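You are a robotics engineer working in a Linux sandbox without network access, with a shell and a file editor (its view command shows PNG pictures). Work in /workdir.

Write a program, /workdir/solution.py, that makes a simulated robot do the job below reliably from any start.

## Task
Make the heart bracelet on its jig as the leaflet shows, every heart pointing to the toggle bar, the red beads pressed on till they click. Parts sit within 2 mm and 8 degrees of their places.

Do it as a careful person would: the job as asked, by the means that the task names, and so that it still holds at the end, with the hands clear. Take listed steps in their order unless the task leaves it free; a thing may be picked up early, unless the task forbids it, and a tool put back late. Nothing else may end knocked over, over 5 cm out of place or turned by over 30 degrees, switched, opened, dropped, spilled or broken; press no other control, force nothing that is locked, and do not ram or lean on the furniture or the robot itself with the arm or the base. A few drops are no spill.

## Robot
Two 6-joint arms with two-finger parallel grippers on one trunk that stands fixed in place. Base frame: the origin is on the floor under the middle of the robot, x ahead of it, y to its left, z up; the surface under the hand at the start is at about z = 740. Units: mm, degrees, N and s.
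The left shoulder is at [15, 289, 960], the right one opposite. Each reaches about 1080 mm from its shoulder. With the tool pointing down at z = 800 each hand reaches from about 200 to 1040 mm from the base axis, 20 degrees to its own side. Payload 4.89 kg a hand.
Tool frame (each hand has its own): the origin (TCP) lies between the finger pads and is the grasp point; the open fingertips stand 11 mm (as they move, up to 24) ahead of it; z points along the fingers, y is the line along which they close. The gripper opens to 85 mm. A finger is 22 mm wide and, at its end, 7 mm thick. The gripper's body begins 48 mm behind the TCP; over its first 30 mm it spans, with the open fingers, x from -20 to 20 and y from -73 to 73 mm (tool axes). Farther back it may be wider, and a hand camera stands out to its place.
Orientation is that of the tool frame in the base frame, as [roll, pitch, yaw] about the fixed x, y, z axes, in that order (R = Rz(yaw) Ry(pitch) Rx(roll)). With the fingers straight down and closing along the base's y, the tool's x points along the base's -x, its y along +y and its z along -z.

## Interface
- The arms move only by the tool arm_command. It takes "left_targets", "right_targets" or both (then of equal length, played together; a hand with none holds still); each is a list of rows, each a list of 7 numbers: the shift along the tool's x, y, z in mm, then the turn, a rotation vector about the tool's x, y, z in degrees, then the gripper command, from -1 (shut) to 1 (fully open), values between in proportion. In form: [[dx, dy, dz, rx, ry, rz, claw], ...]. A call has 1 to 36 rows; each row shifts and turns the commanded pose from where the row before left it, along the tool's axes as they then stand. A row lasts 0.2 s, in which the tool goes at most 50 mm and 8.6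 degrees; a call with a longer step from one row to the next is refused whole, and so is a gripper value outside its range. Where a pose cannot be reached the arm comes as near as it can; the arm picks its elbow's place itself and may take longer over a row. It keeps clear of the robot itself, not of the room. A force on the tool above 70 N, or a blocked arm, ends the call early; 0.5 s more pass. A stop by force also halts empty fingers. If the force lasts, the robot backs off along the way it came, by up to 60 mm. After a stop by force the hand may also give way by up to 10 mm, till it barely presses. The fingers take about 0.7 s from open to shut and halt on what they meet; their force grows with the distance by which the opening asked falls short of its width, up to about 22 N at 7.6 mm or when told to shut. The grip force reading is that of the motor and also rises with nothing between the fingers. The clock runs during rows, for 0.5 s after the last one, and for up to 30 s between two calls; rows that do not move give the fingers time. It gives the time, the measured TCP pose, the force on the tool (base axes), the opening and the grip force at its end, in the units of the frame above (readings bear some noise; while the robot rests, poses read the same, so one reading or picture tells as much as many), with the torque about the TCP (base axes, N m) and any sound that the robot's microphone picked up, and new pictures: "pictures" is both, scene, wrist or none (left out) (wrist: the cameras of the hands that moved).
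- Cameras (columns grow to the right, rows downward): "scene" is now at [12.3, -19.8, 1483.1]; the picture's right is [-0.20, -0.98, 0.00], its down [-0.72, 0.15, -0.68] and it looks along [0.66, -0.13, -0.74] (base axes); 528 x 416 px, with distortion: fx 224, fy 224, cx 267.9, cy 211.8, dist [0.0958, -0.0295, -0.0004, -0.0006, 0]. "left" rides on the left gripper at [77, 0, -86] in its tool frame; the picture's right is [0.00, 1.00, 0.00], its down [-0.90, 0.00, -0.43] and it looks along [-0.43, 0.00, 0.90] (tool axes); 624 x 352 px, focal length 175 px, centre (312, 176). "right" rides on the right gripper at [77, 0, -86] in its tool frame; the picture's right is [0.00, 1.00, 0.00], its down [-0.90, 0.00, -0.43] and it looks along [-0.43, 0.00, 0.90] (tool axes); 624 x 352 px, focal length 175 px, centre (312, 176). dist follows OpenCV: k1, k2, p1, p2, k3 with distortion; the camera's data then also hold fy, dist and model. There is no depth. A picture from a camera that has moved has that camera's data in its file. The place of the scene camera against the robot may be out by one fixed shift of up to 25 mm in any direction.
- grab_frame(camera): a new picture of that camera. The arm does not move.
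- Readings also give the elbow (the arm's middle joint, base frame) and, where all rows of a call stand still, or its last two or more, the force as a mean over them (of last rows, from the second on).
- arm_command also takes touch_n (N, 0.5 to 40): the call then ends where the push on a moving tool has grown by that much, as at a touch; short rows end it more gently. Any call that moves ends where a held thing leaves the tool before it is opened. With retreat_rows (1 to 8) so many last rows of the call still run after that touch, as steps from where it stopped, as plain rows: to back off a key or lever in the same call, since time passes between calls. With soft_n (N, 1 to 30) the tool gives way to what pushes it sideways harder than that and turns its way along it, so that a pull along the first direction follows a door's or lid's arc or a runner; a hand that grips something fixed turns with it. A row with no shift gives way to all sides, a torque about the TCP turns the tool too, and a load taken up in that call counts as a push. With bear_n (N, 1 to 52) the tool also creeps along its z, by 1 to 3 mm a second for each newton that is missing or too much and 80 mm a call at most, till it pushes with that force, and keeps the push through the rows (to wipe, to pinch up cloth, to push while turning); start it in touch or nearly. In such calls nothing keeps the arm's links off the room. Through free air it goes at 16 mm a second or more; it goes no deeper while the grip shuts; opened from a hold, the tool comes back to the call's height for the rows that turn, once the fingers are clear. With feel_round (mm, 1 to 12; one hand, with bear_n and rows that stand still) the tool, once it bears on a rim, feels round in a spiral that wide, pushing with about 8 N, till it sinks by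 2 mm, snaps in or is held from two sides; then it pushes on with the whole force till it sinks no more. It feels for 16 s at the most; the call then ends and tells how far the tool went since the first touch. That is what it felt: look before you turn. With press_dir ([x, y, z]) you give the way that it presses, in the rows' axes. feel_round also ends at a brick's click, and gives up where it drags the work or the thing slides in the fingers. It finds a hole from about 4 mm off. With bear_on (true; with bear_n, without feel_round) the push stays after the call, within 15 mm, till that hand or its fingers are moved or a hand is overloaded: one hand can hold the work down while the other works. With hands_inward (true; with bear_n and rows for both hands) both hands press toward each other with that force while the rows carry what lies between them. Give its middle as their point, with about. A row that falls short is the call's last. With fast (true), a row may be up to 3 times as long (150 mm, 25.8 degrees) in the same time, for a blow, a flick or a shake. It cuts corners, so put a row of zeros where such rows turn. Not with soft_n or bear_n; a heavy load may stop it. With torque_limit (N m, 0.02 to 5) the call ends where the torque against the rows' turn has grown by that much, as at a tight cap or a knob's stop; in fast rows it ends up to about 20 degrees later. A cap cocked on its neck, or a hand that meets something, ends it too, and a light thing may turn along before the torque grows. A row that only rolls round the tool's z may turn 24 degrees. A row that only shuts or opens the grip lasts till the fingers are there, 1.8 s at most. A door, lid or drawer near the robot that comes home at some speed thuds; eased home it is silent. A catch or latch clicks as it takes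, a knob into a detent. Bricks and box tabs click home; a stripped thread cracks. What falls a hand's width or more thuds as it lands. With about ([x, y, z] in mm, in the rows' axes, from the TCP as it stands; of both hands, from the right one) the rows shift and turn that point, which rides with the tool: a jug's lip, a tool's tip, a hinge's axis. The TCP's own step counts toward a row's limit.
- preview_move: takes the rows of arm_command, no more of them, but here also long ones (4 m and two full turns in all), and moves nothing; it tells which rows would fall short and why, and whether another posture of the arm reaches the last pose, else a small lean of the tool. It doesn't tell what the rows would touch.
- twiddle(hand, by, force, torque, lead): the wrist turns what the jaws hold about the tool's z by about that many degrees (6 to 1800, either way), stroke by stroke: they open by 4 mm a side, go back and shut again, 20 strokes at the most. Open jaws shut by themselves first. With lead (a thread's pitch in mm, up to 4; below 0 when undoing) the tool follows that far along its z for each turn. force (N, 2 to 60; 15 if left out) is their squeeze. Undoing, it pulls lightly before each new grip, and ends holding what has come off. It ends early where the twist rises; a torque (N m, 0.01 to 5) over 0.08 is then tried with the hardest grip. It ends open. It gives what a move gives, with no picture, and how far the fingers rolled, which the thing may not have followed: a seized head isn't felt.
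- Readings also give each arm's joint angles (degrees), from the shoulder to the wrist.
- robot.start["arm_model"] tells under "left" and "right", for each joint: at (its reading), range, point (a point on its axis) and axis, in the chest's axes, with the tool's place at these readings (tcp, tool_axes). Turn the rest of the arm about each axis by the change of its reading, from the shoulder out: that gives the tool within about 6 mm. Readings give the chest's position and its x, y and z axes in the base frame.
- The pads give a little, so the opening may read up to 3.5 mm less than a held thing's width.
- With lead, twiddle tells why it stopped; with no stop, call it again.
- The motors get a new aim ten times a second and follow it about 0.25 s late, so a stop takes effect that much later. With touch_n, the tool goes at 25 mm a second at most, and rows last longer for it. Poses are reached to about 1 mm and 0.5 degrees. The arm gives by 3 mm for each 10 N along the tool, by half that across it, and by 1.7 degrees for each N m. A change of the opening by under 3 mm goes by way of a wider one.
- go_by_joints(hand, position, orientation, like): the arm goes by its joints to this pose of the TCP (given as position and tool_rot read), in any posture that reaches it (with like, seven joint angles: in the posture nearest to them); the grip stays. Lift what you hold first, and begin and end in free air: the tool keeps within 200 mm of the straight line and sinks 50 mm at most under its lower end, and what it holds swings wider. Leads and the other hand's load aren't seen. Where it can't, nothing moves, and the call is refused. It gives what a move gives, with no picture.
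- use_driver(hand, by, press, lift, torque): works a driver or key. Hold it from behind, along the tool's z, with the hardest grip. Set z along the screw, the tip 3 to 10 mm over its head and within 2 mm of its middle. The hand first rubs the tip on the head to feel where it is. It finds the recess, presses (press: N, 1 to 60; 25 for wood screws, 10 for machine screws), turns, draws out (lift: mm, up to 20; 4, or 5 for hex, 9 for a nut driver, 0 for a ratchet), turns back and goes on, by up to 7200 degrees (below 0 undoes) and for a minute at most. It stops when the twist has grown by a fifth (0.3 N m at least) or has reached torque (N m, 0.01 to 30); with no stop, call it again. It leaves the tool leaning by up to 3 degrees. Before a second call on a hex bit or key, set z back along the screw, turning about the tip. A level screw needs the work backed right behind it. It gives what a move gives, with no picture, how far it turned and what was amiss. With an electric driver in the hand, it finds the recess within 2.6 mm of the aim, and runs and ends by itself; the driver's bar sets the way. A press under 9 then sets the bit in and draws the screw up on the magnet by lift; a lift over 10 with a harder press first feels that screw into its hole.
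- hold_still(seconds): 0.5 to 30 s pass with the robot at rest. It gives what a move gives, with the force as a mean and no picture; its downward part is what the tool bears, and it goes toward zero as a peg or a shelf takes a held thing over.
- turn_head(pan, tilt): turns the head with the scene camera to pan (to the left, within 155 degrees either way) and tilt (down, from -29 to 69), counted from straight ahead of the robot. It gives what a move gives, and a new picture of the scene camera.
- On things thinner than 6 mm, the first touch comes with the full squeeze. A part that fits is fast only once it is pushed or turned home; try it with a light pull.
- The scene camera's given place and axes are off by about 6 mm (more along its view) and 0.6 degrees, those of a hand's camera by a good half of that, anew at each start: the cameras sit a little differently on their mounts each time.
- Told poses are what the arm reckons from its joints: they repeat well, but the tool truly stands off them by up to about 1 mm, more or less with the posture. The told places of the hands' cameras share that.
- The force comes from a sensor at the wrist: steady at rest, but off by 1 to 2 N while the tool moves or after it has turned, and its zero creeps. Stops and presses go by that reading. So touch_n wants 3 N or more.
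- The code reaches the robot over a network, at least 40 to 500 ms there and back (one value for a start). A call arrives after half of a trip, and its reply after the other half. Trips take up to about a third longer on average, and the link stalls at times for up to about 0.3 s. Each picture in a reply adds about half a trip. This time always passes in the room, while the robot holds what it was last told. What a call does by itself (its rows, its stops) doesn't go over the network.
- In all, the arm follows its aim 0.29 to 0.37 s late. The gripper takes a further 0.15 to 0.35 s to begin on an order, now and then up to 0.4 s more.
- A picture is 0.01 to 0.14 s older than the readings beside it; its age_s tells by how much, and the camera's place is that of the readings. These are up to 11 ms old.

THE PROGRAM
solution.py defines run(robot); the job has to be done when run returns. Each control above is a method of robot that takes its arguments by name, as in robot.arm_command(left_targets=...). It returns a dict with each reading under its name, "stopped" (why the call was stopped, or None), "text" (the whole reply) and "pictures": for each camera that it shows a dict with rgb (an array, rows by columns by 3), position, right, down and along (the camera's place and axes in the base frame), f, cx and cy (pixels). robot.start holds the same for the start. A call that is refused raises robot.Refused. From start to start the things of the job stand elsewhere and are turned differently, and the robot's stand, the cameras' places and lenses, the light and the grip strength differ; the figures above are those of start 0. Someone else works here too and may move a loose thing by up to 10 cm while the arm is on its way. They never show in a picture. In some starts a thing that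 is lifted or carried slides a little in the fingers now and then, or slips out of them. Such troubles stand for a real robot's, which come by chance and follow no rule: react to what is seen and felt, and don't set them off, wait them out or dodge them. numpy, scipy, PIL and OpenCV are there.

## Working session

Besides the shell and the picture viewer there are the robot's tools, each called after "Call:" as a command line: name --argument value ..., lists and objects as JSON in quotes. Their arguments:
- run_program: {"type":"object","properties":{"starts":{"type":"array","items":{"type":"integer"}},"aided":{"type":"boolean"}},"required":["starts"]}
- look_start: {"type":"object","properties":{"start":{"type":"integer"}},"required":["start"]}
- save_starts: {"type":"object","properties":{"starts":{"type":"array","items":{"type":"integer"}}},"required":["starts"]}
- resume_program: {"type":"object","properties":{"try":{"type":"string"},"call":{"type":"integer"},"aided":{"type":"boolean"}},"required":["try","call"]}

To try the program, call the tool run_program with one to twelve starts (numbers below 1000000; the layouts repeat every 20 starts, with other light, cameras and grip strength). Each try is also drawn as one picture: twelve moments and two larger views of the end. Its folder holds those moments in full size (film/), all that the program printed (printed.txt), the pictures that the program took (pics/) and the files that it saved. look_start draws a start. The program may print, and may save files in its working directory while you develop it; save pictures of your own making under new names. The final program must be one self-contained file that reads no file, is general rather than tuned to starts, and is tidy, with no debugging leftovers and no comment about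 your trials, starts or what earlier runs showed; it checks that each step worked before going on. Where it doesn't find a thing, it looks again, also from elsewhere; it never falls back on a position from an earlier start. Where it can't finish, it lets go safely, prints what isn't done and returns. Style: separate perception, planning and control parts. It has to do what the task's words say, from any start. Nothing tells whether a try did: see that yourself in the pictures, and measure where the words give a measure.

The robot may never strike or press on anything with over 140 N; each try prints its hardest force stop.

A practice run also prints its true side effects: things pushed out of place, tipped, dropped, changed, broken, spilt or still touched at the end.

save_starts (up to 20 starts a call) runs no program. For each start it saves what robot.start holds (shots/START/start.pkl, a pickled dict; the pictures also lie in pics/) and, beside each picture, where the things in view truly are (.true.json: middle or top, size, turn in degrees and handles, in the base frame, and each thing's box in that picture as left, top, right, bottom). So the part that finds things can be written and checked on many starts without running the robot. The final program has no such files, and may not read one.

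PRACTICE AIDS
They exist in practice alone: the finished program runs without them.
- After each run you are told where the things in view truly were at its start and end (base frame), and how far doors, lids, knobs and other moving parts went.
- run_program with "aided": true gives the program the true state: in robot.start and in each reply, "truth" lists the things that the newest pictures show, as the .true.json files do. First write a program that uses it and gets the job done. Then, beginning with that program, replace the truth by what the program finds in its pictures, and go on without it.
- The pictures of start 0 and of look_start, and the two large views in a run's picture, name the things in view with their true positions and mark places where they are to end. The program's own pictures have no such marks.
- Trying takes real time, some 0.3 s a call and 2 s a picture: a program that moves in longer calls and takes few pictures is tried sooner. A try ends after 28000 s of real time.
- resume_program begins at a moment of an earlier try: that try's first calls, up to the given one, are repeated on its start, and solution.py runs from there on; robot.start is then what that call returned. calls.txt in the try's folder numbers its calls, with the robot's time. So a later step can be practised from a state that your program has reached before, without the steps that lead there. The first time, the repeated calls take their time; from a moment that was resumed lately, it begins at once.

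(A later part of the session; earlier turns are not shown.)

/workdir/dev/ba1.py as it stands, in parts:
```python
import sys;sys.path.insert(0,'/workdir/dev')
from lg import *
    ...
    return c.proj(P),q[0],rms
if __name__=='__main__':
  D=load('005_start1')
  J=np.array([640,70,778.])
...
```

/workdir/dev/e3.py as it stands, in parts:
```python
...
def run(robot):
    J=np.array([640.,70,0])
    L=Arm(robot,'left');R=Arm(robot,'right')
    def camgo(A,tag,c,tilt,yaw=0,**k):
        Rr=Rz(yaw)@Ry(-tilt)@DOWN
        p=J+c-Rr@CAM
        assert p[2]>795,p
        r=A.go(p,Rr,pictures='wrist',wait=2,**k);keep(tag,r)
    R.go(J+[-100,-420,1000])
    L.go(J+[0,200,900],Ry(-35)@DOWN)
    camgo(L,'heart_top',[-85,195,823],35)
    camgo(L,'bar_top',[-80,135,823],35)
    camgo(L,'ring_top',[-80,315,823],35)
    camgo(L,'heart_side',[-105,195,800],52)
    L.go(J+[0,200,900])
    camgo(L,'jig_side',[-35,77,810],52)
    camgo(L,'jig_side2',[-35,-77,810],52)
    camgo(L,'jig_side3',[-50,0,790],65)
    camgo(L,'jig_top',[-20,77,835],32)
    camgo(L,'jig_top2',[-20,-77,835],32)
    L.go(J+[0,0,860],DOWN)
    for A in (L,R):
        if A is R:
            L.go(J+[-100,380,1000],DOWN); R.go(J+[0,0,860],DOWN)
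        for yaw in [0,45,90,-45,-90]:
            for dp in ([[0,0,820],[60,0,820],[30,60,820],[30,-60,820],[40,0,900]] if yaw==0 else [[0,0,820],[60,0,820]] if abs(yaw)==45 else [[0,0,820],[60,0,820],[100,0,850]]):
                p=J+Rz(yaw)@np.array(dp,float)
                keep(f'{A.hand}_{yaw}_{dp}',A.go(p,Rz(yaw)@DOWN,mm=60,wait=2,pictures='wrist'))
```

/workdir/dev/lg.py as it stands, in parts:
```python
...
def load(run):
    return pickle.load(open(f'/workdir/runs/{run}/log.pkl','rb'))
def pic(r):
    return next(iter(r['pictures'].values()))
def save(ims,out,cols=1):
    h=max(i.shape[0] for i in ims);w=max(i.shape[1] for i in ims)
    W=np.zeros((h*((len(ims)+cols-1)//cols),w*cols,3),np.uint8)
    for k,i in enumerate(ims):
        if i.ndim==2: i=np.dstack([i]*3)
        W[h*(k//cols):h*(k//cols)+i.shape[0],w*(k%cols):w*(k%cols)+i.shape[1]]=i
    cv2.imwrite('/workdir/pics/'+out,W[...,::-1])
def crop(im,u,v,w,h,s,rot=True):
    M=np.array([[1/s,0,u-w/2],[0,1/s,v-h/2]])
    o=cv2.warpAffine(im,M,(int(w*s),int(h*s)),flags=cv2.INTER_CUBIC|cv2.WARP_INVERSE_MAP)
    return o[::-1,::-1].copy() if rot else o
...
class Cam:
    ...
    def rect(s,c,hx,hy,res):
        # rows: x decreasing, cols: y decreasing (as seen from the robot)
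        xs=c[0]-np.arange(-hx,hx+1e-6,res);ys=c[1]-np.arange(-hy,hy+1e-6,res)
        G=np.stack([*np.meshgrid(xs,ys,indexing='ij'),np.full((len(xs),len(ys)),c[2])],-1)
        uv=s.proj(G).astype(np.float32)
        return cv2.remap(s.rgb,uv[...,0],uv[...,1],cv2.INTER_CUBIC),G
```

```bash
cd /workdir; cat > dev/g1.py <<'EOF'
import sys;sys.path.insert(0,'/workdir/dev')
from lg import *
CL=np.array([1.74,0.7,-4.46,0.12,-0.02,0.26]);SL=-np.array([0.19,0.66,-0.14])
D=dict(load('005_start1'));E=dict(load('003_start1'))
def grid(im,hx,hy,res,step=5):
    im=im.copy()
    for x in range(-(int(hx)//step)*step,int(hx)+1,step):
        i=int(round((hx-x)/res));im[i,::3]=(0,255,255) if x==0 else (0,130,130);cv2.putText(im,str(x),(0,i-2),0,.4,(0,255,255))
    for y in range(-(int(hy)//step)*step,int(hy)+1,step):
        j=int(round((hy-y)/res));im[::3,j]=(0,255,255) if y==0 else (0,130,130);cv2.putText(im,str(y),(j+2,10),0,.4,(0,255,255))
    return im
if __name__=='__main__':
  ims=[]
  for r,X in [(D['heart_top'],[585,265,762.1]),(E['h1'],[585,265,762.1]),(D['heart_side'],[585,265,762.1]),(D['bar_top'],[587,205,762.1]),(D['ring_top'],[585,385,762.1]),(E['h1'],[585,385,762.1])]:
    c=Cam(pic(r),CL,SL);im,G=c.rect(X,23,17,.0625)
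    ims.append(grid(im,23,17,.0625))
  save(ims,'a.png',3)
EOF
python3 dev/g1.py
```

```text
(no output)
```

View /workdir/pics/a.png

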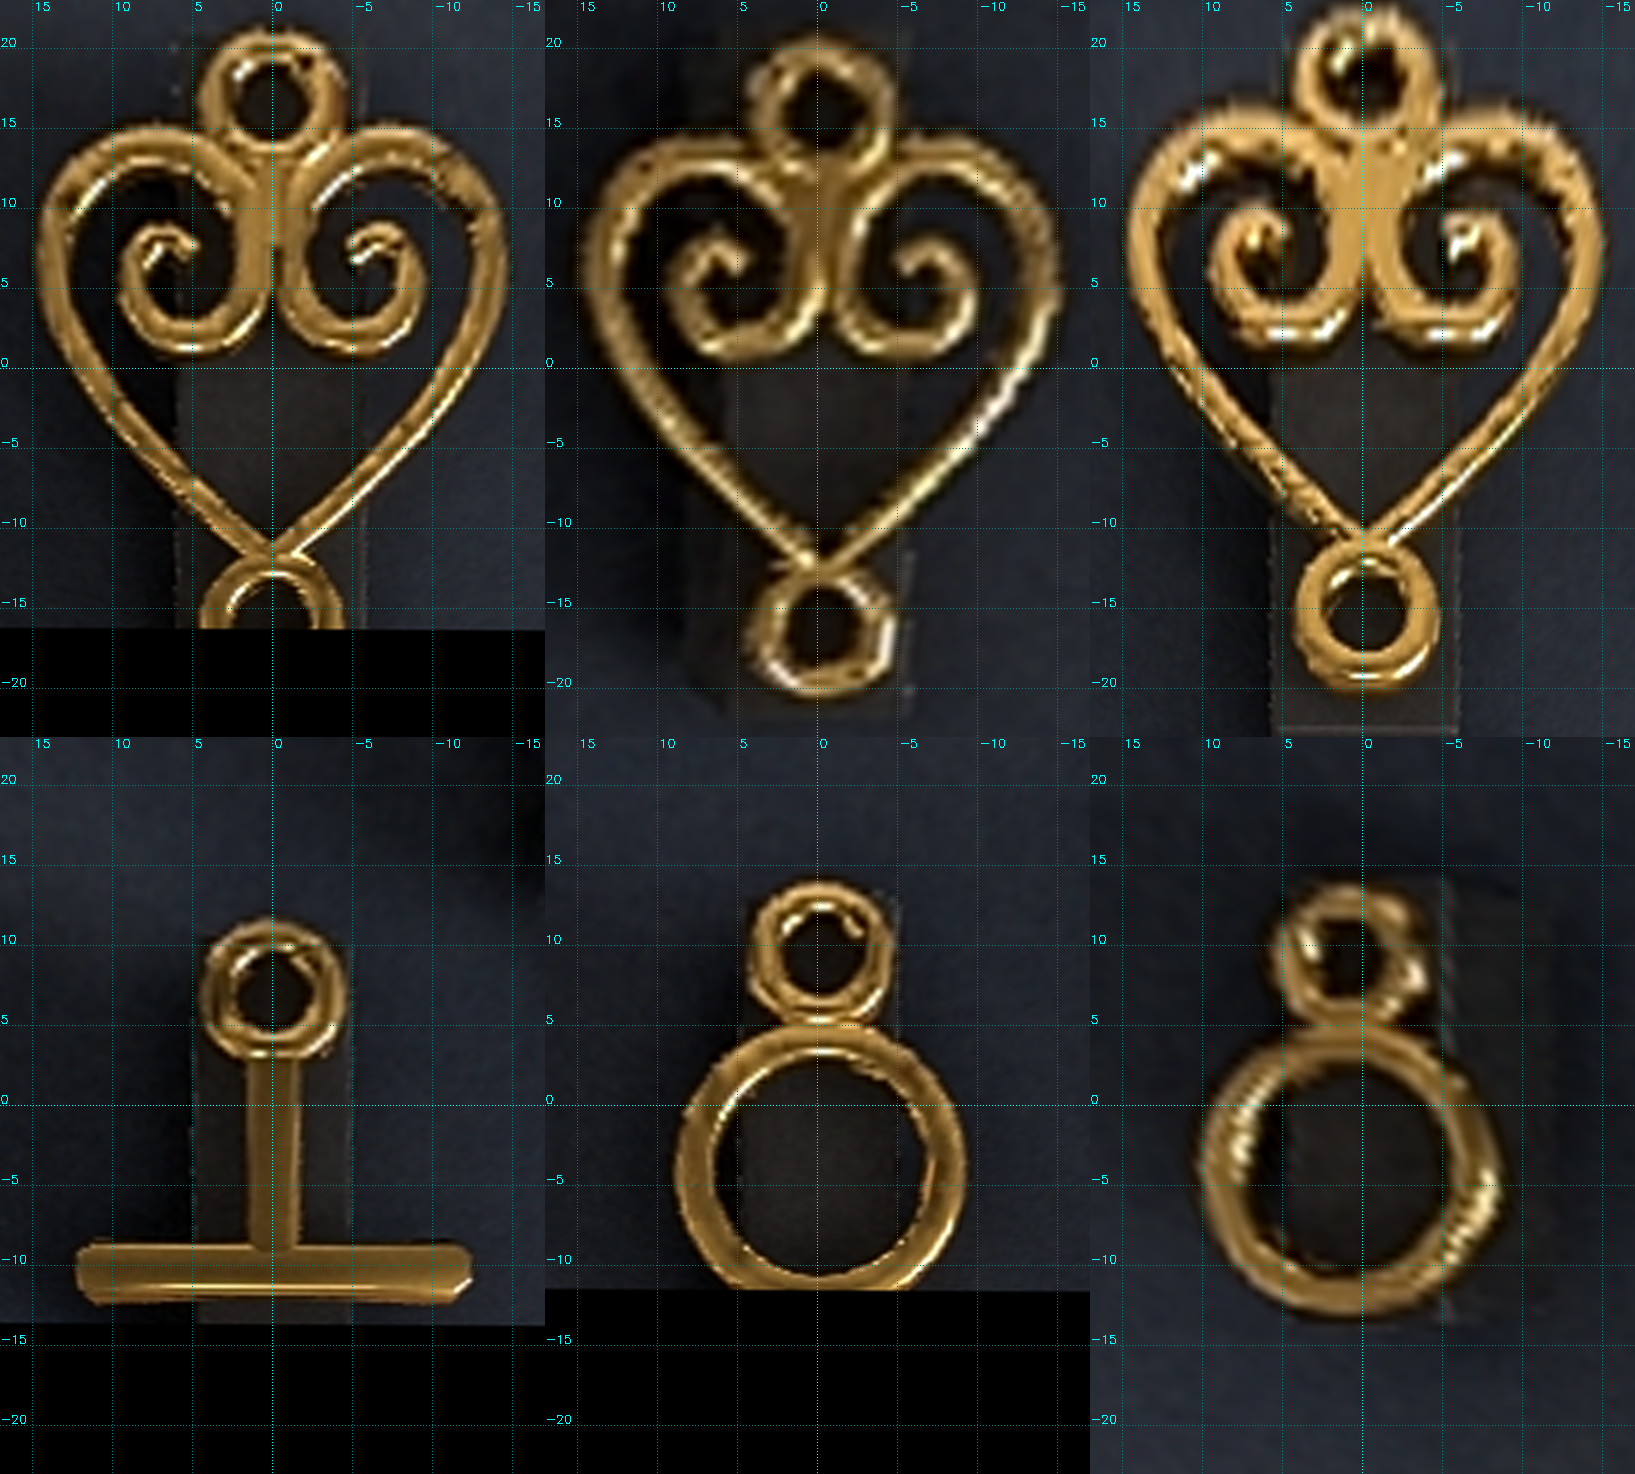

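```bash
cd /workdir && cat > dev/base.py <<'EOF'
import numpy as np, pickle, json
from scipy.spatial.transform import Rotation as Rot
np.set_printoptions(precision=2, suppress=True, linewidth=200)

DOWN = np.array([[-1.,0,0],[0,1,0],[0,0,-1]])
def Rz(d): return Rot.from_euler('z', d, degrees=True).as_matrix()
def Ry(d): return Rot.from_euler('y', d, degrees=True).as_matrix()
def Rx(d): return Rot.from_euler('x', d, degrees=True).as_matrix()
def claw(mm): return float(np.clip(mm/85*2-1,-1,1))

class Arm:
    def __init__(s, robot, hand):
        s.robot=robot; s.hand=hand; s.last=robot.start
        s.g=claw(robot.start[hand+'_opening'])
    @property
    def p(s): return np.array(s.last[s.hand+'_position'],float)
    @property
    def R(s): return Rot.from_euler('xyz',s.last[s.hand+'_tool_rot'],degrees=True).as_matrix()
    @property
    def F(s): return np.array(s.last.get(s.hand+'_mean force',s.last[s.hand+'_force']),float)
    def rows(s,p,R,g,step=40,rstep=8):
        rv=Rot.from_matrix(s.R.T@R).as_rotvec(degrees=True)
        n=int(max(1,np.ceil(np.linalg.norm(p-s.p)/step),np.ceil(np.linalg.norm(rv)/rstep)))
        out=[];Rc=s.R.copy();dR=Rot.from_rotvec(rv/n,degrees=True).as_matrix()
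        for i in range(n):
            out.append([*(Rc.T@((p-s.p)/n)),*(rv/n),g]);Rc=Rc@dR
        return [[float(v) for v in r] for r in out]
    def go(s,p=None,R=None,mm=None,step=40,pictures=None,wait=0,show=True,**kw):
        p=s.p if p is None else np.array(p,float); R=s.R if R is None else R
        if mm is not None: s.g=claw(mm)
        rows=s.rows(p,R,s.g,step)+[[0,0,0,0,0,0,s.g]]*wait
        while rows:
            k=dict(kw)
            if pictures and len(rows)<=36: k['pictures']=pictures
            s.last=s.robot.arm_command(**{s.hand+'_targets':rows[:36]},**k); rows=rows[36:]
            if s.last['stopped']: break
        if show: s.show(p)
        return s.last
    def by(s,d,**k): return s.go(s.p+np.array(d,float),**k)
    def fine(s,p,R,n=4,tol=.15,**k):
        p=np.array(p,float)
        for i in range(n):
            s.go(p,R,**k)
            if np.abs(s.p-p).max()<=tol and np.linalg.norm(Rot.from_matrix(s.R.T@R).as_rotvec(degrees=True))<.15: break
    def look(s,tag):
        r=s.go(wait=0,pictures='wrist',show=False);keep(tag,r)
        return r
    def show(s,p):
        r=s.last;h=s.hand
        extra=[l for l in r['text'].split('\n') if not l.startswith(('time','left','right','chest','head'))]
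        print(f"t={r['time']:.1f} {h[0]} aim={p} pos={r[h+'_position']} rot={r[h+'_tool_rot']} F={s.F} o={r[h+'_opening']} gf={r[h+'_grasp_force']} {r['stopped'] or ''} {extra or ''}")
LOG=[]
def keep(tag,r):
    LOG.append((tag,r)); pickle.dump(LOG,open('log.pkl','wb'))
def truth(r,names=None):
    for t in r.get('truth',[]):
        if names is None or any(n in t['name'] for n in names): print('   ',t['name'],t['centre'],t['yaw'],t['tilt'],t['foot_top_z'])
EOF
cat > dev/e4.py <<'EOF'
def run(robot):
    J=np.array([640.,70,0])+[.27,.02,0]
    L=Arm(robot,'left');R=Arm(robot,'right')
    L.go(J+[-100,380,1000])
    R.go(J+[0,0,850],DOWN,mm=0)
    R.fine(J+[0,0,808],DOWN)
    R.go(J+[0,0,798],step=1,touch_n=3)
    R.go(wait=3)
    for i in range(3): R.by([0,0,-.5],wait=3)
    for i in range(5): R.by([0,0,.5],wait=3)
    R.go(J+[0,0,830],mm=12)
    S=J+[-55,-160,0]
    R.go(S+[0,0,830])
    R.fine(S+[5,0,802],DOWN)
    R.look('over')
    R.fine(S+[5,0,788],DOWN)
    R.look('down')
    R.go(mm=0,wait=3)
    R.look('grip')
    R.by([0,0,35],step=20)
    truth(R.look('lift'),['stud'])
    P=J+[0,80,0]
    R.go(P+[5,0,823])
    R.fine(P+[5,0,811],DOWN)
    R.look('hover')
    R.go(P+[5,0,803],step=1,touch_n=3)
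    R.go(wait=3)
    truth(R.look('placed'),['stud'])
    R.go(mm=12,wait=3)
    R.by([0,0,20])
    R.by([25,0,0])
    truth(R.look('after'),['stud'])
EOF
cat dev/base.py dev/e4.py > solution.py
```

```text
(no output)
```

Call:
run_program --starts '[1]' --aided true

```text
start 1: the program ran to its end; ended at 71 s after 45 calls; force stops 0; side effects: none; picture: runs/006_start1/film.png
truly, at the start (base frame, mm): gold heart link middle [665.0, 355.0, 762.0], turned -180.0 degrees; copper heart link middle [665.0, 295.0, 762.0], turned -180.0 degrees; silver heart link middle [665.0, 235.0, 762.0], turned -180.0 degrees; copper heart link middle [585.0, 325.0, 762.0], turned -180.0 degrees; gold heart link middle [585.0, 265.0, 762.0], turned -180.0 degrees; toggle bar middle [587.0, 205.0, 762.0], turned -180.0 degrees; toggle ring middle [585.0, 385.0, 762.0], turned 180.0 degrees; cap bead middle [665.0, -198.0, 766.0], turned -90.0 degrees; cap bead middle [665.0, -234.0, 766.0], turned -90.0 degrees; cap bead middle [665.0, -270.0, 766.0], turned -90.0 degrees; bracelet jig middle [640.0, 70.0, 765.0], turned -90.0 degrees; work board middle [650.0, 70.0, 750.0], turned -90.0 degrees; leaflet middle [920.0, 70.0, 873.0], turned -90.0 degrees
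truly, at the end (base frame, mm): link stud middle [640.0, 150.0, 783.0], turned -93.0 degrees; gold heart link middle [665.0, 355.0, 762.0], turned 180.0 degrees; copper heart link middle [665.0, 295.0, 762.0], turned 180.0 degrees; silver heart link middle [665.0, 235.0, 762.0], turned 180.0 degrees; copper heart link middle [585.0, 325.0, 762.0], turned 180.0 degrees; gold heart link middle [585.0, 265.0, 762.0], turned -180.0 degrees; toggle bar middle [587.0, 205.0, 762.0], turned -180.0 degrees; toggle ring middle [585.0, 385.0, 762.0], turned -180.0 degrees; cap bead middle [665.0, -90.0, 766.0], turned -90.0 degrees; cap bead middle [665.0, -126.0, 766.0], turned -90.0 degrees; cap bead middle [665.0, -198.0, 766.0], turned -90.0 degrees; cap bead middle [665.0, -234.0, 766.0], turned -90.0 degrees; cap bead middle [665.0, -270.0, 766.0], turned -90.0 degrees; bracelet jig middle [640.0, 70.0, 765.0], turned -90.0 degrees; work board middle [650.0, 70.0, 750.0], turned -90.0 degrees; leaflet middle [920.0, 70.0, 873.0], turned -90.0 degrees
] o=12.1 gf=0.0  
t=42.4 r aim=[590.27 -89.98 788.  ] pos=[589.7, -89.8, 787.9] rot=[179.9, -0.2, 179.9] F=[-0.3 -0.2  0.1] o=12.1 gf=0.1  
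t=43.5 r aim=[590.27 -89.98 788.  ] pos=[590.9, -90.7, 788.1] rot=[179.9, 0.3, -179.6] F=[ 0.   0.3 -0.1] o=12.1 gf=0.0  
t=47.3 r aim=[590.9 -90.6 788.1] pos=[590.9, -90.6, 788.1] rot=[179.9, 0.3, -179.6] F=[-0.05 -0.01 -0.01] o=4.0 gf=27.4  
t=50.0 r aim=[590.9 -90.6 823.1] pos=[590.5, -89.7, 823.3] rot=[179.9, 0.3, -179.6] F=[ 0.  -0.3 -0.6] o=4.0 gf=27.9  
    link stud [585.0, -89.0, 800.0] -90.0 1 [794.0, 807.0]
    link stud [585.0, -126.0, 765.0] -90.0 0 [759.0, 772.0]
    link stud [585.0, -162.0, 765.0] -90.0 0 [759.0, 772.0]
    link stud [585.0, -198.0, 765.0] -90.0 0 [759.0, 772.0]
    link stud [585.0, -234.0, 765.0] -90.0 0 [759.0, 772.0]
    link stud [585.0, -270.0, 765.0] -90.0 0 [759.0, 772.0]
t=53.9 r aim=[645.27 150.02 823.  ] pos=[646.4, 149.2, 822.3] rot=[-179.8, 0.2, -179.6] F=[-0.3  0.2  0.2] o=4.0 gf=27.4  
t=55.1 r aim=[645.27 150.02 811.  ] pos=[646.2, 150.3, 810.8] rot=[-179.8, 0.2, 179.9] F=[0.3 0.2 0.4] o=4.0 gf=27.7  
t=56.3 r aim=[645.27 150.02 811.  ] pos=[645.0, 150.3, 810.6] rot=[179.7, -0.4, 179.9] F=[0.1 0.1 0.1] o=4.0 gf=27.5  
t=57.5 r aim=[645.27 150.02 811.  ] pos=[645.1, 149.2, 811.2] rot=[-179.7, 0.2, 179.9] F=[-0.1  0.2  0.1] o=4.0 gf=27.8  
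t=58.7 r aim=[645.27 150.02 811.  ] pos=[644.9, 150.3, 810.9] rot=[179.7, 0.2, 179.9] F=[ 0.   0.1 -0.1] o=4.0 gf=27.5  
t=61.9 r aim=[645.27 150.02 803.  ] pos=[645.1, 150.5, 808.1] rot=[179.7, 0.1, 179.9] F=[0.  0.1 0.8] o=4.0 gf=27.7 stopped in row 5 (right hand): the force on the tool changed by as much as was asked; the commanded pose now lies on the row's line, as far along as the tool got ["stopped in row 5 (right hand): the force on the tool changed by as much as was asked; the commanded pose now lies on the row's line, as far along as the tool got"]
t=63.6 r aim=[645.1 150.5 808.1] pos=[645.1, 150.5, 808.2] rot=[179.7, 0.2, 179.9] F=[0.05 0.06 0.5 ] o=4.0 gf=27.8  
    link stud [639.0, 151.0, 785.0] -91.0 1 [779.0, 792.0]
t=67.2 r aim=[645.1 150.5 808.2] pos=[645.1, 150.5, 808.1] rot=[179.7, 0.2, 179.9] F=[0.05 0.09 0.48] o=12.1 gf=0.1  
t=68.3 r aim=[645.1 150.5 828.1] pos=[645.2, 150.5, 828.5] rot=[179.7, 0.2, 179.9] F=[-0.2  0.4 -0.2] o=12.1 gf=0.0  
t=69.5 r aim=[670.2 150.5 828.5] pos=[670.5, 150.6, 827.9] rot=[179.7, 0.1, 179.9] F=[-0.1  0.  -0.1] o=12.1 gf=0.0  
    link stud [640.0, 150.0, 783.0] -93.0 0 [777.0, 790.0]
```

```bash
cd /workdir; head -32 runs/006_start1/printed.txt | cut -c1-170;  python3 -c "
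import sys;sys.path.insert(0,'dev')
from lg import *
D=load('006_start1')
ims=[crop(pic(r)['rgb'],312,205,120,100,4) for t,r in D]
save(ims,'a.png',3)
"
```

```text
t=2.2 l aim=[ 540.27  450.02 1000.  ] pos=[540.1, 450.4, 999.7] rot=[-179.8, 0.0, -180.0] F=[ 0.  -0.5  0.3] o=85.1 gf=0.0  
t=5.4 r aim=[640.27  70.02 850.  ] pos=[640.5, 70.8, 850.2] rot=[-179.9, -0.3, 179.9] F=[-0.3  0.2  0.3] o=0.0 gf=25.4  
t=6.8 r aim=[640.27  70.02 808.  ] pos=[640.6, 69.6, 808.4] rot=[-180.0, 0.3, 179.9] F=[-0.5  0.2  0.3] o=0.0 gf=25.6  
t=8.0 r aim=[640.27  70.02 808.  ] pos=[640.5, 69.6, 808.4] rot=[179.9, 0.3, 179.9] F=[-0.3  0.   0.2] o=0.0 gf=25.9  
t=9.1 r aim=[640.27  70.02 808.  ] pos=[639.6, 70.5, 807.4] rot=[180.0, -0.2, -179.6] F=[0.  0.1 0.2] o=0.0 gf=25.6  
t=10.3 r aim=[640.27  70.02 808.  ] pos=[640.6, 69.4, 808.1] rot=[-180.0, -0.2, 179.9] F=[-0.2  0.   0.1] o=0.0 gf=25.7  
t=13.0 r aim=[640.27  70.02 798.  ] pos=[640.6, 70.6, 802.7] rot=[-180.0, -0.2, 179.9] F=[-0.6 -0.3  0.7] o=0.0 gf=22.2 stopped in row 9 (right hand): the force on the to
t=14.8 r aim=[640.6  70.6 802.7] pos=[640.6, 70.6, 802.7] rot=[-180.0, -0.2, 179.9] F=[-0.55 -0.17  0.18] o=0.0 gf=26.2  
t=16.5 r aim=[640.6  70.6 802.2] pos=[640.6, 70.6, 802.7] rot=[-180.0, -0.2, 179.9] F=[-0.47 -0.09  0.15] o=0.0 gf=26.2  
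t=18.3 r aim=[640.6  70.6 802.2] pos=[640.6, 70.6, 802.7] rot=[-180.0, -0.2, 179.9] F=[-0.87 -0.25  2.58] o=0.0 gf=22.2  
t=20.1 r aim=[640.6  70.6 802.2] pos=[640.6, 70.6, 802.7] rot=[-180.0, -0.2, 179.9] F=[-0.78 -0.19  2.69] o=0.0 gf=21.7  
t=21.9 r aim=[640.6  70.6 803.2] pos=[640.6, 70.6, 802.7] rot=[-180.0, -0.2, 179.9] F=[-0.82 -0.24  2.7 ] o=0.0 gf=22.1  
t=23.6 r aim=[640.6  70.6 803.2] pos=[640.6, 70.6, 802.7] rot=[-180.0, -0.2, 179.9] F=[-0.82 -0.28  2.7 ] o=0.0 gf=21.5  
t=25.4 r aim=[640.6  70.6 803.2] pos=[640.6, 70.6, 802.7] rot=[-180.0, -0.2, 179.9] F=[-0.4  -0.15  0.49] o=0.0 gf=25.6  
t=27.2 r aim=[640.6  70.6 803.2] pos=[640.7, 70.6, 802.7] rot=[-180.0, -0.2, 179.9] F=[-0.41 -0.21  0.2 ] o=0.0 gf=25.4  
t=28.9 r aim=[640.7  70.6 803.2] pos=[640.8, 70.6, 803.8] rot=[-180.0, -0.2, 179.9] F=[-0.17 -0.18  0.06] o=0.0 gf=25.7  
t=30.8 r aim=[640.27  70.02 830.  ] pos=[640.4, 69.9, 829.5] rot=[-180.0, -0.2, 179.9] F=[-0.1  0.1 -0.5] o=12.1 gf=0.1  
t=32.8 r aim=[585.27 -89.98 830.  ] pos=[584.3, -90.4, 830.4] rot=[179.8, -0.1, 179.9] F=[ 0.2 -0.2  0.4] o=12.1 gf=0.1  
t=33.9 r aim=[590.27 -89.98 802.  ] pos=[590.8, -89.5, 801.8] rot=[-180.0, -0.2, 179.9] F=[-0.2 -0.3  0.5] o=12.1 gf=0.1  
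t=35.1 r aim=[590.27 -89.98 802.  ] pos=[590.3, -89.6, 801.6] rot=[180.0, 0.3, 179.9] F=[-0.2 -0.1  0.3] o=12.1 gf=0.0  
t=36.3 r aim=[590.27 -89.98 802.  ] pos=[590.7, -90.6, 803.1] rot=[179.9, -0.2, -179.6] F=[-0.3  0.3 -0.1] o=12.1 gf=0.0  
t=37.5 r aim=[590.27 -89.98 802.  ] pos=[589.7, -89.5, 801.7] rot=[-179.5, -0.2, 179.9] F=[0.1 0.1 0. ] o=12.1 gf=0.1  
t=40.0 r aim=[590.27 -89.98 788.  ] pos=[590.9, -90.6, 787.5] rot=[179.9, 0.3, 179.9] F=[-0.1  0.1  0. ] o=12.1 gf=0.0  
t=41.2 r aim=[590.27 -89.98 788.  ] pos=[589.8, -89.7, 788.1] rot=[179.9, 0.0, 179.9] F=[-0.1  0.2  0.1] o=12.1 gf=0.0  
t=42.4 r aim=[590.27 -89.98 788.  ] pos=[589.7, -89.8, 787.9] rot=[179.9, -0.2, 179.9] F=[-0.3 -0.2  0.1] o=12.1 gf=0.1  
t=43.5 r aim=[590.27 -89.98 788.  ] pos=[590.9, -90.7, 788.1] rot=[179.9, 0.3, -179.6] F=[ 0.   0.3 -0.1] o=12.1 gf=0.0  
t=47.3 r aim=[590.9 -90.6 788.1] pos=[590.9, -90.6, 788.1] rot=[179.9, 0.3, -179.6] F=[-0.05 -0.01 -0.01] o=4.0 gf=27.4  
t=50.0 r aim=[590.9 -90.6 823.1] pos=[590.5, -89.7, 823.3] rot=[179.9, 0.3, -179.6] F=[ 0.  -0.3 -0.6] o=4.0 gf=27.9  
    link stud [585.0, -89.0, 800.0] -90.0 1 [794.0, 807.0]
    link stud [585.0, -126.0, 765.0] -90.0 0 [759.0, 772.0]
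    link stud [585.0, -162.0, 765.0] -90.0 0 [759.0, 772.0]
    link stud [585.0, -198.0, 765.0] -90.0 0 [759.0, 772.0]
```

View /workdir/pics/a.png

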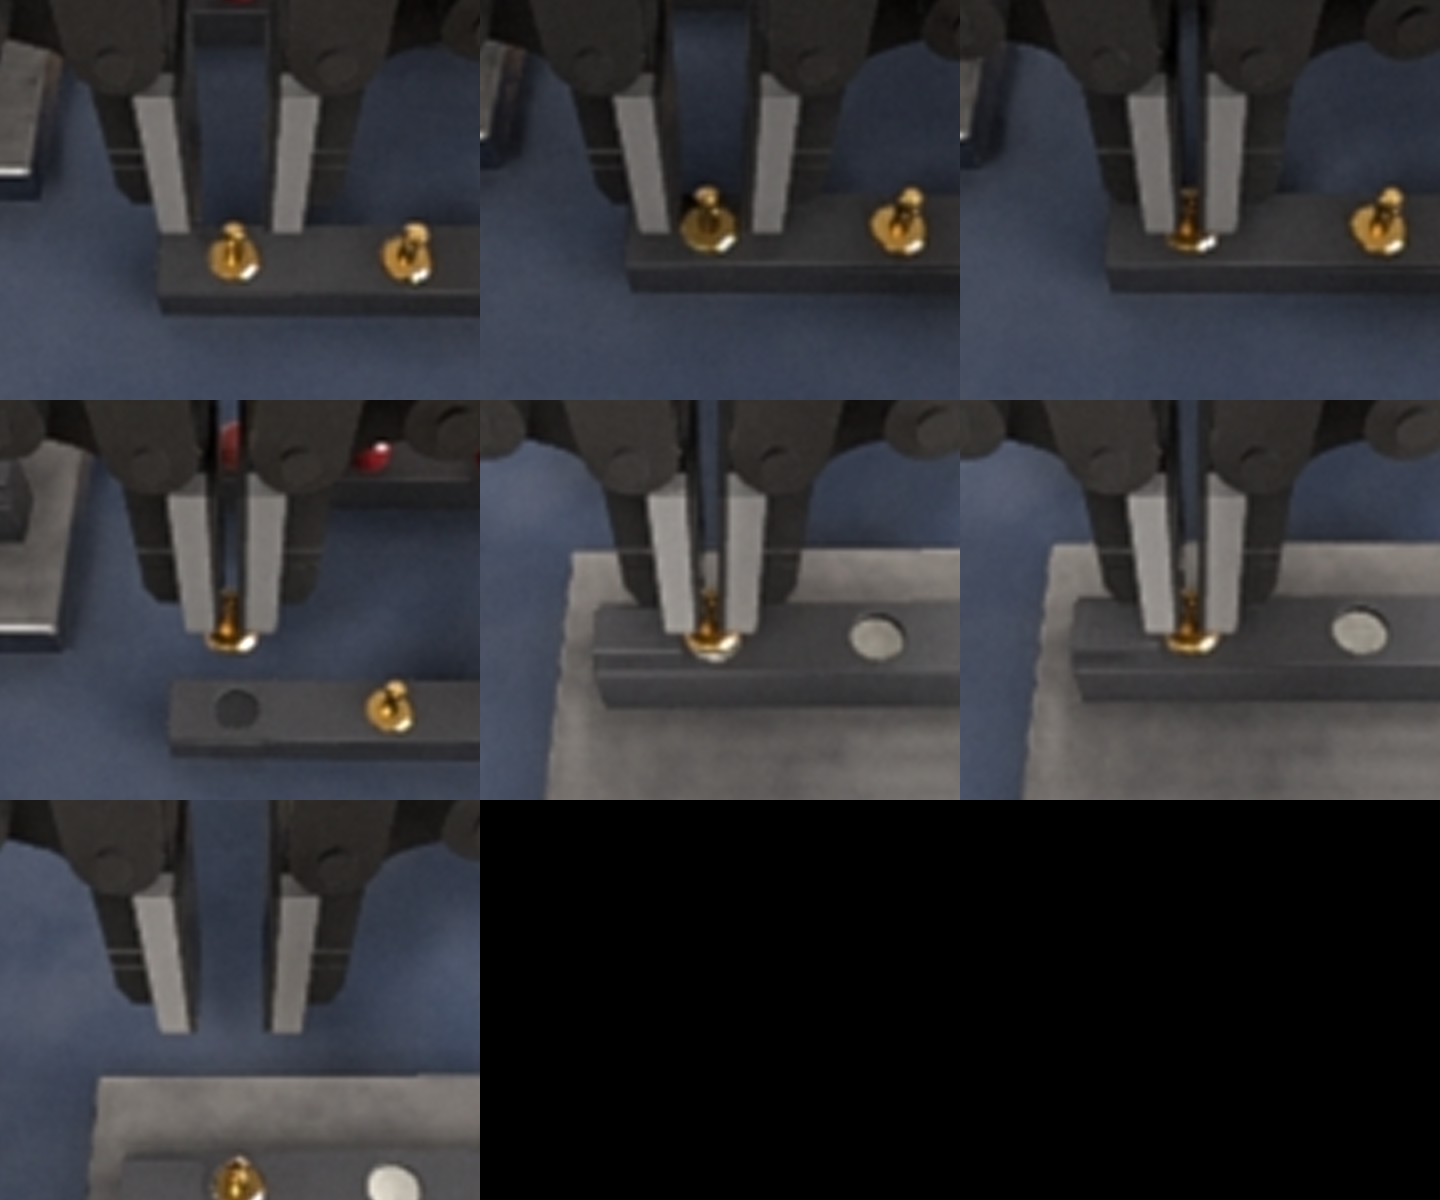

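```bash
cd /workdir && cat > dev/e5.py <<'EOF'
def run(robot):
    r=robot.start;h='right'
    def pose(r): return np.array(r[h+'_position']),Rot.from_euler('xyz',r[h+'_tool_rot'],degrees=True).as_matrix()
    p,R=pose(r)
    def do(rows,tag='',**k):
        nonlocal p,R
        r=robot.arm_command(**{h+'_targets':[[float(v) for v in row]+[1.] for row in rows]},**k)
        for row in rows:
            p=p+R@np.array(row[:3]);R=R@Rot.from_rotvec(row[3:6],degrees=True).as_matrix()
        q,Q=pose(r)
        print(tag,len(rows),np.array(rows[-1]),'err',q-p,Rot.from_matrix(Q@R.T).as_rotvec(degrees=True),'t',r['time'])
    do([[-10,20,25,0,0,0]]*10,'long')
    for ax in (2,0):
        for s in [.3,.3,.3,.3,.3,.3,.3,1.2,-1.2,1.6,-1.6,2,-2,2.4,-2.4,3,-3,5,-5,10,-10,25,-25]:
            row=[0]*6;row[ax]=s;do([row])
    for s in [.2,.2,.2,.2,.2,1.2,-1.2]:
        do([[0,0,0,0,s,0]])
    for i in range(3):
        do([[0,30,0,0,0,0]]*3+[[0,0,2.5,0,0,0]],'long+z')
        do([[0,-30,0,0,0,0]]*3+[[0,0,-2.5,0,0,0],[0]*6,[0]*6],'long+z+wait')
EOF
cat dev/base.py dev/e5.py > solution.py
```

```text
(no output)
```

Call:
run_program --starts '[1]' --aided true

```text
start 1: the program ran to its end; ended at 78 s after 60 calls; force stops 0; side effects: none; picture: runs/007_start1/film.png
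truly, at the start (base frame, mm): gold heart link middle [665.0, 355.0, 762.0], turned -180.0 degrees; copper heart link middle [665.0, 295.0, 762.0], turned -180.0 degrees; silver heart link middle [665.0, 235.0, 762.0], turned -180.0 degrees; copper heart link middle [585.0, 325.0, 762.0], turned -180.0 degrees; gold heart link middle [585.0, 265.0, 762.0], turned -180.0 degrees; toggle bar middle [587.0, 205.0, 762.0], turned -180.0 degrees; toggle ring middle [585.0, 385.0, 762.0], turned 180.0 degrees; cap bead middle [665.0, -198.0, 766.0], turned -90.0 degrees; cap bead middle [665.0, -234.0, 766.0], turned -90.0 degrees; cap bead middle [665.0, -270.0, 766.0], turned -90.0 degrees; bracelet jig middle [640.0, 70.0, 765.0], turned -90.0 degrees; work board middle [650.0, 70.0, 750.0], turned -90.0 degrees; leaflet middle [920.0, 70.0, 873.0], turned -90.0 degrees
truly, at the end (base frame, mm): link stud middle [585.0, -90.0, 765.0], turned -90.0 degrees; link stud middle [585.0, -126.0, 765.0], turned -90.0 degrees; link stud middle [585.0, -162.0, 765.0], turned -90.0 degrees; link stud middle [585.0, -198.0, 765.0], turned -90.0 degrees; link stud middle [585.0, -234.0, 765.0], turned -90.0 degrees; link stud middle [585.0, -270.0, 765.0], turned -90.0 degrees; gold heart link middle [665.0, 355.0, 762.0], turned -180.0 degrees; copper heart link middle [665.0, 295.0, 762.0], turned -180.0 degrees; silver heart link middle [665.0, 235.0, 762.0], turned -180.0 degrees; copper heart link middle [585.0, 325.0, 762.0], turned -180.0 degrees; gold heart link middle [585.0, 265.0, 762.0], turned -180.0 degrees; toggle bar middle [587.0, 205.0, 762.0], turned -180.0 degrees; toggle ring middle [585.0, 385.0, 762.0], turned 180.0 degrees; cap bead middle [665.0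, -90.0, 766.0], turned -90.0 degrees; cap bead middle [665.0, -162.0, 766.0], turned -90.0 degrees; cap bead middle [665.0, -198.0, 766.0], turned -90.0 degrees

 1 [0.3 0.  0.  0.  0.  0. ] err [-0.2  0.1 -0.5] [0. 0. 0.] t 31.2
 1 [0.3 0.  0.  0.  0.  0. ] err [ 0.1  0.1 -0.5] [0. 0. 0.] t 32.4
 1 [0.3 0.  0.  0.  0.  0. ] err [ 0.4  0.1 -0.5] [0. 0. 0.] t 33.6
 1 [0.3 0.  0.  0.  0.  0. ] err [-0.3  0.2 -0.5] [0. 0. 0.] t 34.8
 1 [0.3 0.  0.  0.  0.  0. ] err [-0.   0.2 -0.5] [0. 0. 0.] t 35.9
 1 [0.3 0.  0.  0.  0.  0. ] err [ 0.3  0.2 -0.5] [0. 0. 0.] t 37.1
 1 [0.3 0.  0.  0.  0.  0. ] err [ 0.6  0.2 -0.5] [0. 0. 0.] t 38.3
 1 [1.2 0.  0.  0.  0.  0. ] err [-0.3 -0.  -0.3] [0. 0. 0.] t 39.5
 1 [-1.2  0.   0.   0.   0.   0. ] err [-0.2  0.1 -0.4] [0. 0. 0.] t 40.6
 1 [1.6 0.  0.  0.  0.  0. ] err [ 0.3  0.3 -0.5] [0. 0. 0.] t 41.8
 1 [-1.6  0.   0.   0.   0.   0. ] err [-0.5  0.1 -0.6] [0. 0. 0.] t 43.0
 1 [2 0 0 0 0 0] err [-0.3  0.2 -0.4] [0. 0. 0.] t 44.1
 1 [-2  0  0  0  0  0] err [-0.1  0.1 -0.4] [0. 0. 0.] t 45.3
 1 [2.4 0.  0.  0.  0.  0. ] err [ 0.1  0.1 -0.2] [0. 0. 0.] t 46.5
 1 [-2.4  0.   0.   0.   0.   0. ] err [-0.1  0.2 -0.2] [0. 0. 0.] t 47.7
 1 [3 0 0 0 0 0] err [-0.1  0.3 -0.1] [0. 0. 0.] t 48.9
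 1 [-3  0  0  0  0  0] err [-0.   0.4 -0.2] [0. 0. 0.] t 50.0
 1 [5 0 0 0 0 0] err [-0.3  0.1  0.4] [0. 0. 0.] t 51.2
 1 [-5  0  0  0  0  0] err [-0.1  0.2 -0.2] [0.  0.1 0. ] t 52.5
 1 [10  0  0  0  0  0] err [ 0.1 -0.   0.1] [0. 0. 0.] t 53.6
 1 [-10   0   0   0   0   0] err [-0.   0.4 -0.2] [0.  0.1 0. ] t 54.8
 1 [25  0  0  0  0  0] err [0.6 0.4 0.2] [-0.  -0.1 -0. ] t 56.0
 1 [-25   0   0   0   0   0] err [-0.4  0.2  0.2] [0.  0.1 0. ] t 57.2
 1 [0.  0.  0.  0.  0.2 0. ] err [-0.3  0.1  0.3] [-0.  -0.2  0. ] t 58.4
 1 [0.  0.  0.  0.  0.2 0. ] err [-0.3 -0.   0.2] [0.  0.1 0. ] t 59.6
 1 [0.  0.  0.  0.  0.2 0. ] err [-0.3  0.1  0.3] [ 0.  -0.1  0. ] t 60.8
 1 [0.  0.  0.  0.  0.2 0. ] err [-0.3  0.1  0.3] [ 0.  -0.3  0. ] t 61.9
 1 [0.  0.  0.  0.  0.2 0. ] err [-0.1  0.1  0.3] [ 0. -0.  0.] t 63.1
 1 [0.  0.  0.  0.  1.2 0. ] err [-0.  -0.   0.3] [-0.  -0.2  0. ] t 64.3
 1 [ 0.   0.   0.   0.  -1.2  0. ] err [-0.3  0.1  0.2] [ 0. -0.  0.] t 65.5
long+z 4 [0.  0.  2.5 0.  0.  0. ] err [ 0.24 -0.1   0.2 ] [-0.1 -0.   0. ] t 67.2
long+z+wait 6 [0 0 0 0 0 0] err [ 0.3  0.1 -0.3] [ 0. -0.  0.] t 69.4
long+z 4 [0.  0.  2.5 0.  0.  0. ] err [-0.36  0.3  -0.1 ] [-0.1 -0.   0. ] t 71.2
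long+z+wait 6 [0 0 0 0 0 0] err [-0.3  0.1 -0. ] [ 0. -0.  0.] t 73.4
long+z 4 [0.  0.  2.5 0.  0.  0. ] err [0.24 0.6  0.7 ] [-0.1 -0.   0. ] t 75.2
long+z+wait 6 [0 0 0 0 0 0] err [-0.3  0.1 -0.1] [ 0. -0.  0.] t 77.4
```

```bash
cd /workdir; cat runs/007_start1/printed.txt
```

```text
long 10 [-10  20  25   0   0   0] err [-0.1  0.4 -0. ] [-0.1  0.1  0. ] t 2.8
 1 [0.  0.  0.3 0.  0.  0. ] err [-0.3  0.2  0.1] [0. 0. 0.] t 4.0
 1 [0.  0.  0.3 0.  0.  0. ] err [-0.3  0.2  0.4] [0. 0. 0.] t 5.2
 1 [0.  0.  0.3 0.  0.  0. ] err [-0.3  0.1 -0.2] [0. 0. 0.] t 6.4
 1 [0.  0.  0.3 0.  0.  0. ] err [-0.3  0.1  0.1] [0. 0. 0.] t 7.5
 1 [0.  0.  0.3 0.  0.  0. ] err [-0.3  0.1  0.4] [0. 0. 0.] t 8.7
 1 [0.  0.  0.3 0.  0.  0. ] err [-0.1  0.2 -0.4] [0. 0. 0.] t 9.9
 1 [0.  0.  0.3 0.  0.  0. ] err [-0.1  0.2 -0.1] [0. 0. 0.] t 11.0
 1 [0.  0.  1.2 0.  0.  0. ] err [-0.3  0.3  0.1] [0. 0. 0.] t 12.4
 1 [ 0.   0.  -1.2  0.   0.   0. ] err [-0.2  0.2 -0. ] [0. 0. 0.] t 13.5
 1 [0.  0.  1.6 0.  0.  0. ] err [-0.3  0.1 -0.1] [0. 0. 0.] t 14.7
 1 [ 0.   0.  -1.6  0.   0.   0. ] err [-0.2  0.4  0.1] [0. 0. 0.] t 15.9
 1 [0 0 2 0 0 0] err [-0.3  0.1  0.1] [0. 0. 0.] t 17.1
 1 [ 0  0 -2  0  0  0] err [-0.3  0.2  0.4] [0. 0. 0.] t 18.3
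 1 [0.  0.  2.4 0.  0.  0. ] err [-0.4  0.1 -0.3] [0. 0. 0.] t 19.4
 1 [ 0.   0.  -2.4  0.   0.   0. ] err [-0.4  0.3  0.5] [0. 0. 0.] t 20.6
 1 [0 0 3 0 0 0] err [-0.4 -0.1  0.4] [0. 0. 0.] t 21.8
 1 [ 0  0 -3  0  0  0] err [-0.3  0.3 -0.2] [0. 0. 0.] t 23.0
 1 [0 0 5 0 0 0] err [-0.4  0.1 -0.1] [0. 0. 0.] t 24.1
 1 [ 0  0 -5  0  0  0] err [-0.5  0.2  0.1] [0. 0. 0.] t 25.3
 1 [ 0  0 10  0  0  0] err [-0.3  0.1  0.3] [0. 0. 0.] t 26.5
 1 [  0   0 -10   0   0   0] err [-0.6 -0.  -0.4] [0. 0. 0.] t 27.7
 1 [ 0  0 25  0  0  0] err [-0.3  0.2  0.3] [0. 0. 0.] t 28.8
 1 [  0   0 -25   0   0   0] err [-0.6  0.1 -0.5] [0. 0. 0.] t 30.0
 1 [0.3 0.  0.  0.  0.  0. ] err [-0.2  0.1 -0.5] [0. 0. 0.] t 31.2
 1 [0.3 0.  0.  0.  0.  0. ] err [ 0.1  0.1 -0.5] [0. 0. 0.] t 32.4
 1 [0.3 0.  0.  0.  0.  0. ] err [ 0.4  0.1 -0.5] [0. 0. 0.] t 33.6
 1 [0.3 0.  0.  0.  0.  0. ] err [-0.3  0.2 -0.5] [0. 0. 0.] t 34.8
 1 [0.3 0.  0.  0.  0.  0. ] err [-0.   0.2 -0.5] [0. 0. 0.] t 35.9
 1 [0.3 0.  0.  0.  0.  0. ] err [ 0.3  0.2 -0.5] [0. 0. 0.] t 37.1
 1 [0.3 0.  0.  0.  0.  0. ] err [ 0.6  0.2 -0.5] [0. 0. 0.] t 38.3
 1 [1.2 0.  0.  0.  0.  0. ] err [-0.3 -0.  -0.3] [0. 0. 0.] t 39.5
 1 [-1.2  0.   0.   0.   0.   0. ] err [-0.2  0.1 -0.4] [0. 0. 0.] t 40.6
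 1 [1.6 0.  0.  0.  0.  0. ] err [ 0.3  0.3 -0.5] [0. 0. 0.] t 41.8
 1 [-1.6  0.   0.   0.   0.   0. ] err [-0.5  0.1 -0.6] [0. 0. 0.] t 43.0
 1 [2 0 0 0 0 0] err [-0.3  0.2 -0.4] [0. 0. 0.] t 44.1
 1 [-2  0  0  0  0  0] err [-0.1  0.1 -0.4] [0. 0. 0.] t 45.3
 1 [2.4 0.  0.  0.  0.  0. ] err [ 0.1  0.1 -0.2] [0. 0. 0.] t 46.5
 1 [-2.4  0.   0.   0.   0.   0. ] err [-0.1  0.2 -0.2] [0. 0. 0.] t 47.7
 1 [3 0 0 0 0 0] err [-0.1  0.3 -0.1] [0. 0. 0.] t 48.9
 1 [-3  0  0  0  0  0] err [-0.   0.4 -0.2] [0. 0. 0.] t 50.0
 1 [5 0 0 0 0 0] err [-0.3  0.1  0.4] [0. 0. 0.] t 51.2
 1 [-5  0  0  0  0  0] err [-0.1  0.2 -0.2] [0.  0.1 0. ] t 52.5
 1 [10  0  0  0  0  0] err [ 0.1 -0.   0.1] [0. 0. 0.] t 53.6
 1 [-10   0   0   0   0   0] err [-0.   0.4 -0.2] [0.  0.1 0. ] t 54.8
 1 [25  0  0  0  0  0] err [0.6 0.4 0.2] [-0.  -0.1 -0. ] t 56.0
 1 [-25   0   0   0   0   0] err [-0.4  0.2  0.2] [0.  0.1 0. ] t 57.2
 1 [0.  0.  0.  0.  0.2 0. ] err [-0.3  0.1  0.3] [-0.  -0.2  0. ] t 58.4
 1 [0.  0.  0.  0.  0.2 0. ] err [-0.3 -0.   0.2] [0.  0.1 0. ] t 59.6
 1 [0.  0.  0.  0.  0.2 0. ] err [-0.3  0.1  0.3] [ 0.  -0.1  0. ] t 60.8
 1 [0.  0.  0.  0.  0.2 0. ] err [-0.3  0.1  0.3] [ 0.  -0.3  0. ] t 61.9
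 1 [0.  0.  0.  0.  0.2 0. ] err [-0.1  0.1  0.3] [ 0. -0.  0.] t 63.1
 1 [0.  0.  0.  0.  1.2 0. ] err [-0.  -0.   0.3] [-0.  -0.2  0. ] t 64.3
 1 [ 0.   0.   0.   0.  -1.2  0. ] err [-0.3  0.1  0.2] [ 0. -0.  0.] t 65.5
long+z 4 [0.  0.  2.5 0.  0.  0. ] err [ 0.24 -0.1   0.2 ] [-0.1 -0.   0. ] t 67.2
long+z+wait 6 [0 0 0 0 0 0] err [ 0.3  0.1 -0.3] [ 0. -0.  0.] t 69.4
long+z 4 [0.  0.  2.5 0.  0.  0. ] err [-0.36  0.3  -0.1 ] [-0.1 -0.   0. ] t 71.2
long+z+wait 6 [0 0 0 0 0 0] err [-0.3  0.1 -0. ] [ 0. -0.  0.] t 73.4
long+z 4 [0.  0.  2.5 0.  0.  0. ] err [0.24 0.6  0.7 ] [-0.1 -0.   0. ] t 75.2
long+z+wait 6 [0 0 0 0 0 0] err [-0.3  0.1 -0.1] [ 0. -0.  0.] t 77.4
```

```bash
cd /workdir && cat > dev/e5.py <<'EOF'
def run(robot):
    r=robot.start;h='right'
    def pose(r): return np.array(r[h+'_position']),Rot.from_euler('xyz',r[h+'_tool_rot'],degrees=True).as_matrix()
    p,R=pose(r);q0=p
    def do(rows,tag='',**k):
        nonlocal p,R,q0
        try: r=robot.arm_command(**{h+'_targets':[[float(v) for v in row]+[1.] for row in rows]},**k)
        except robot.Refused as e:
            print('refused',e);return
        for row in rows:
            p=p+R@np.array(row[:3]);R=R@Rot.from_rotvec(row[3:6],degrees=True).as_matrix()
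        q,Q=pose(r)
        print(tag,len(rows),np.array(rows[-1]),'moved',q-q0,'err',q-p,Rot.from_matrix(Q@R.T).as_rotvec(degrees=True),'t',r['time'],r['stopped'] or '');q0=q
    do([[-10,20,25,0,0,0]]*10,'long')
    for tag,k in [('soft',dict(soft_n=30)),('touch',dict(touch_n=5)),('fast',dict(fast=True)),('torque',dict(torque_limit=3)),('about',dict(about=[0,0,24]))]:
        for s in [.2,.2,.2,.2,.2,-.4,-.4]:
            do([[s,s/2,0,0,0,0]],tag,**k)
    do([[0,0,0,0,0,20]]*2,'turn')
    for s in [.3]*8: do([[s,0,0,0,0,0]],'plain40')
EOF
cat dev/base.py dev/e5.py > solution.py
```

```text
(no output)
```

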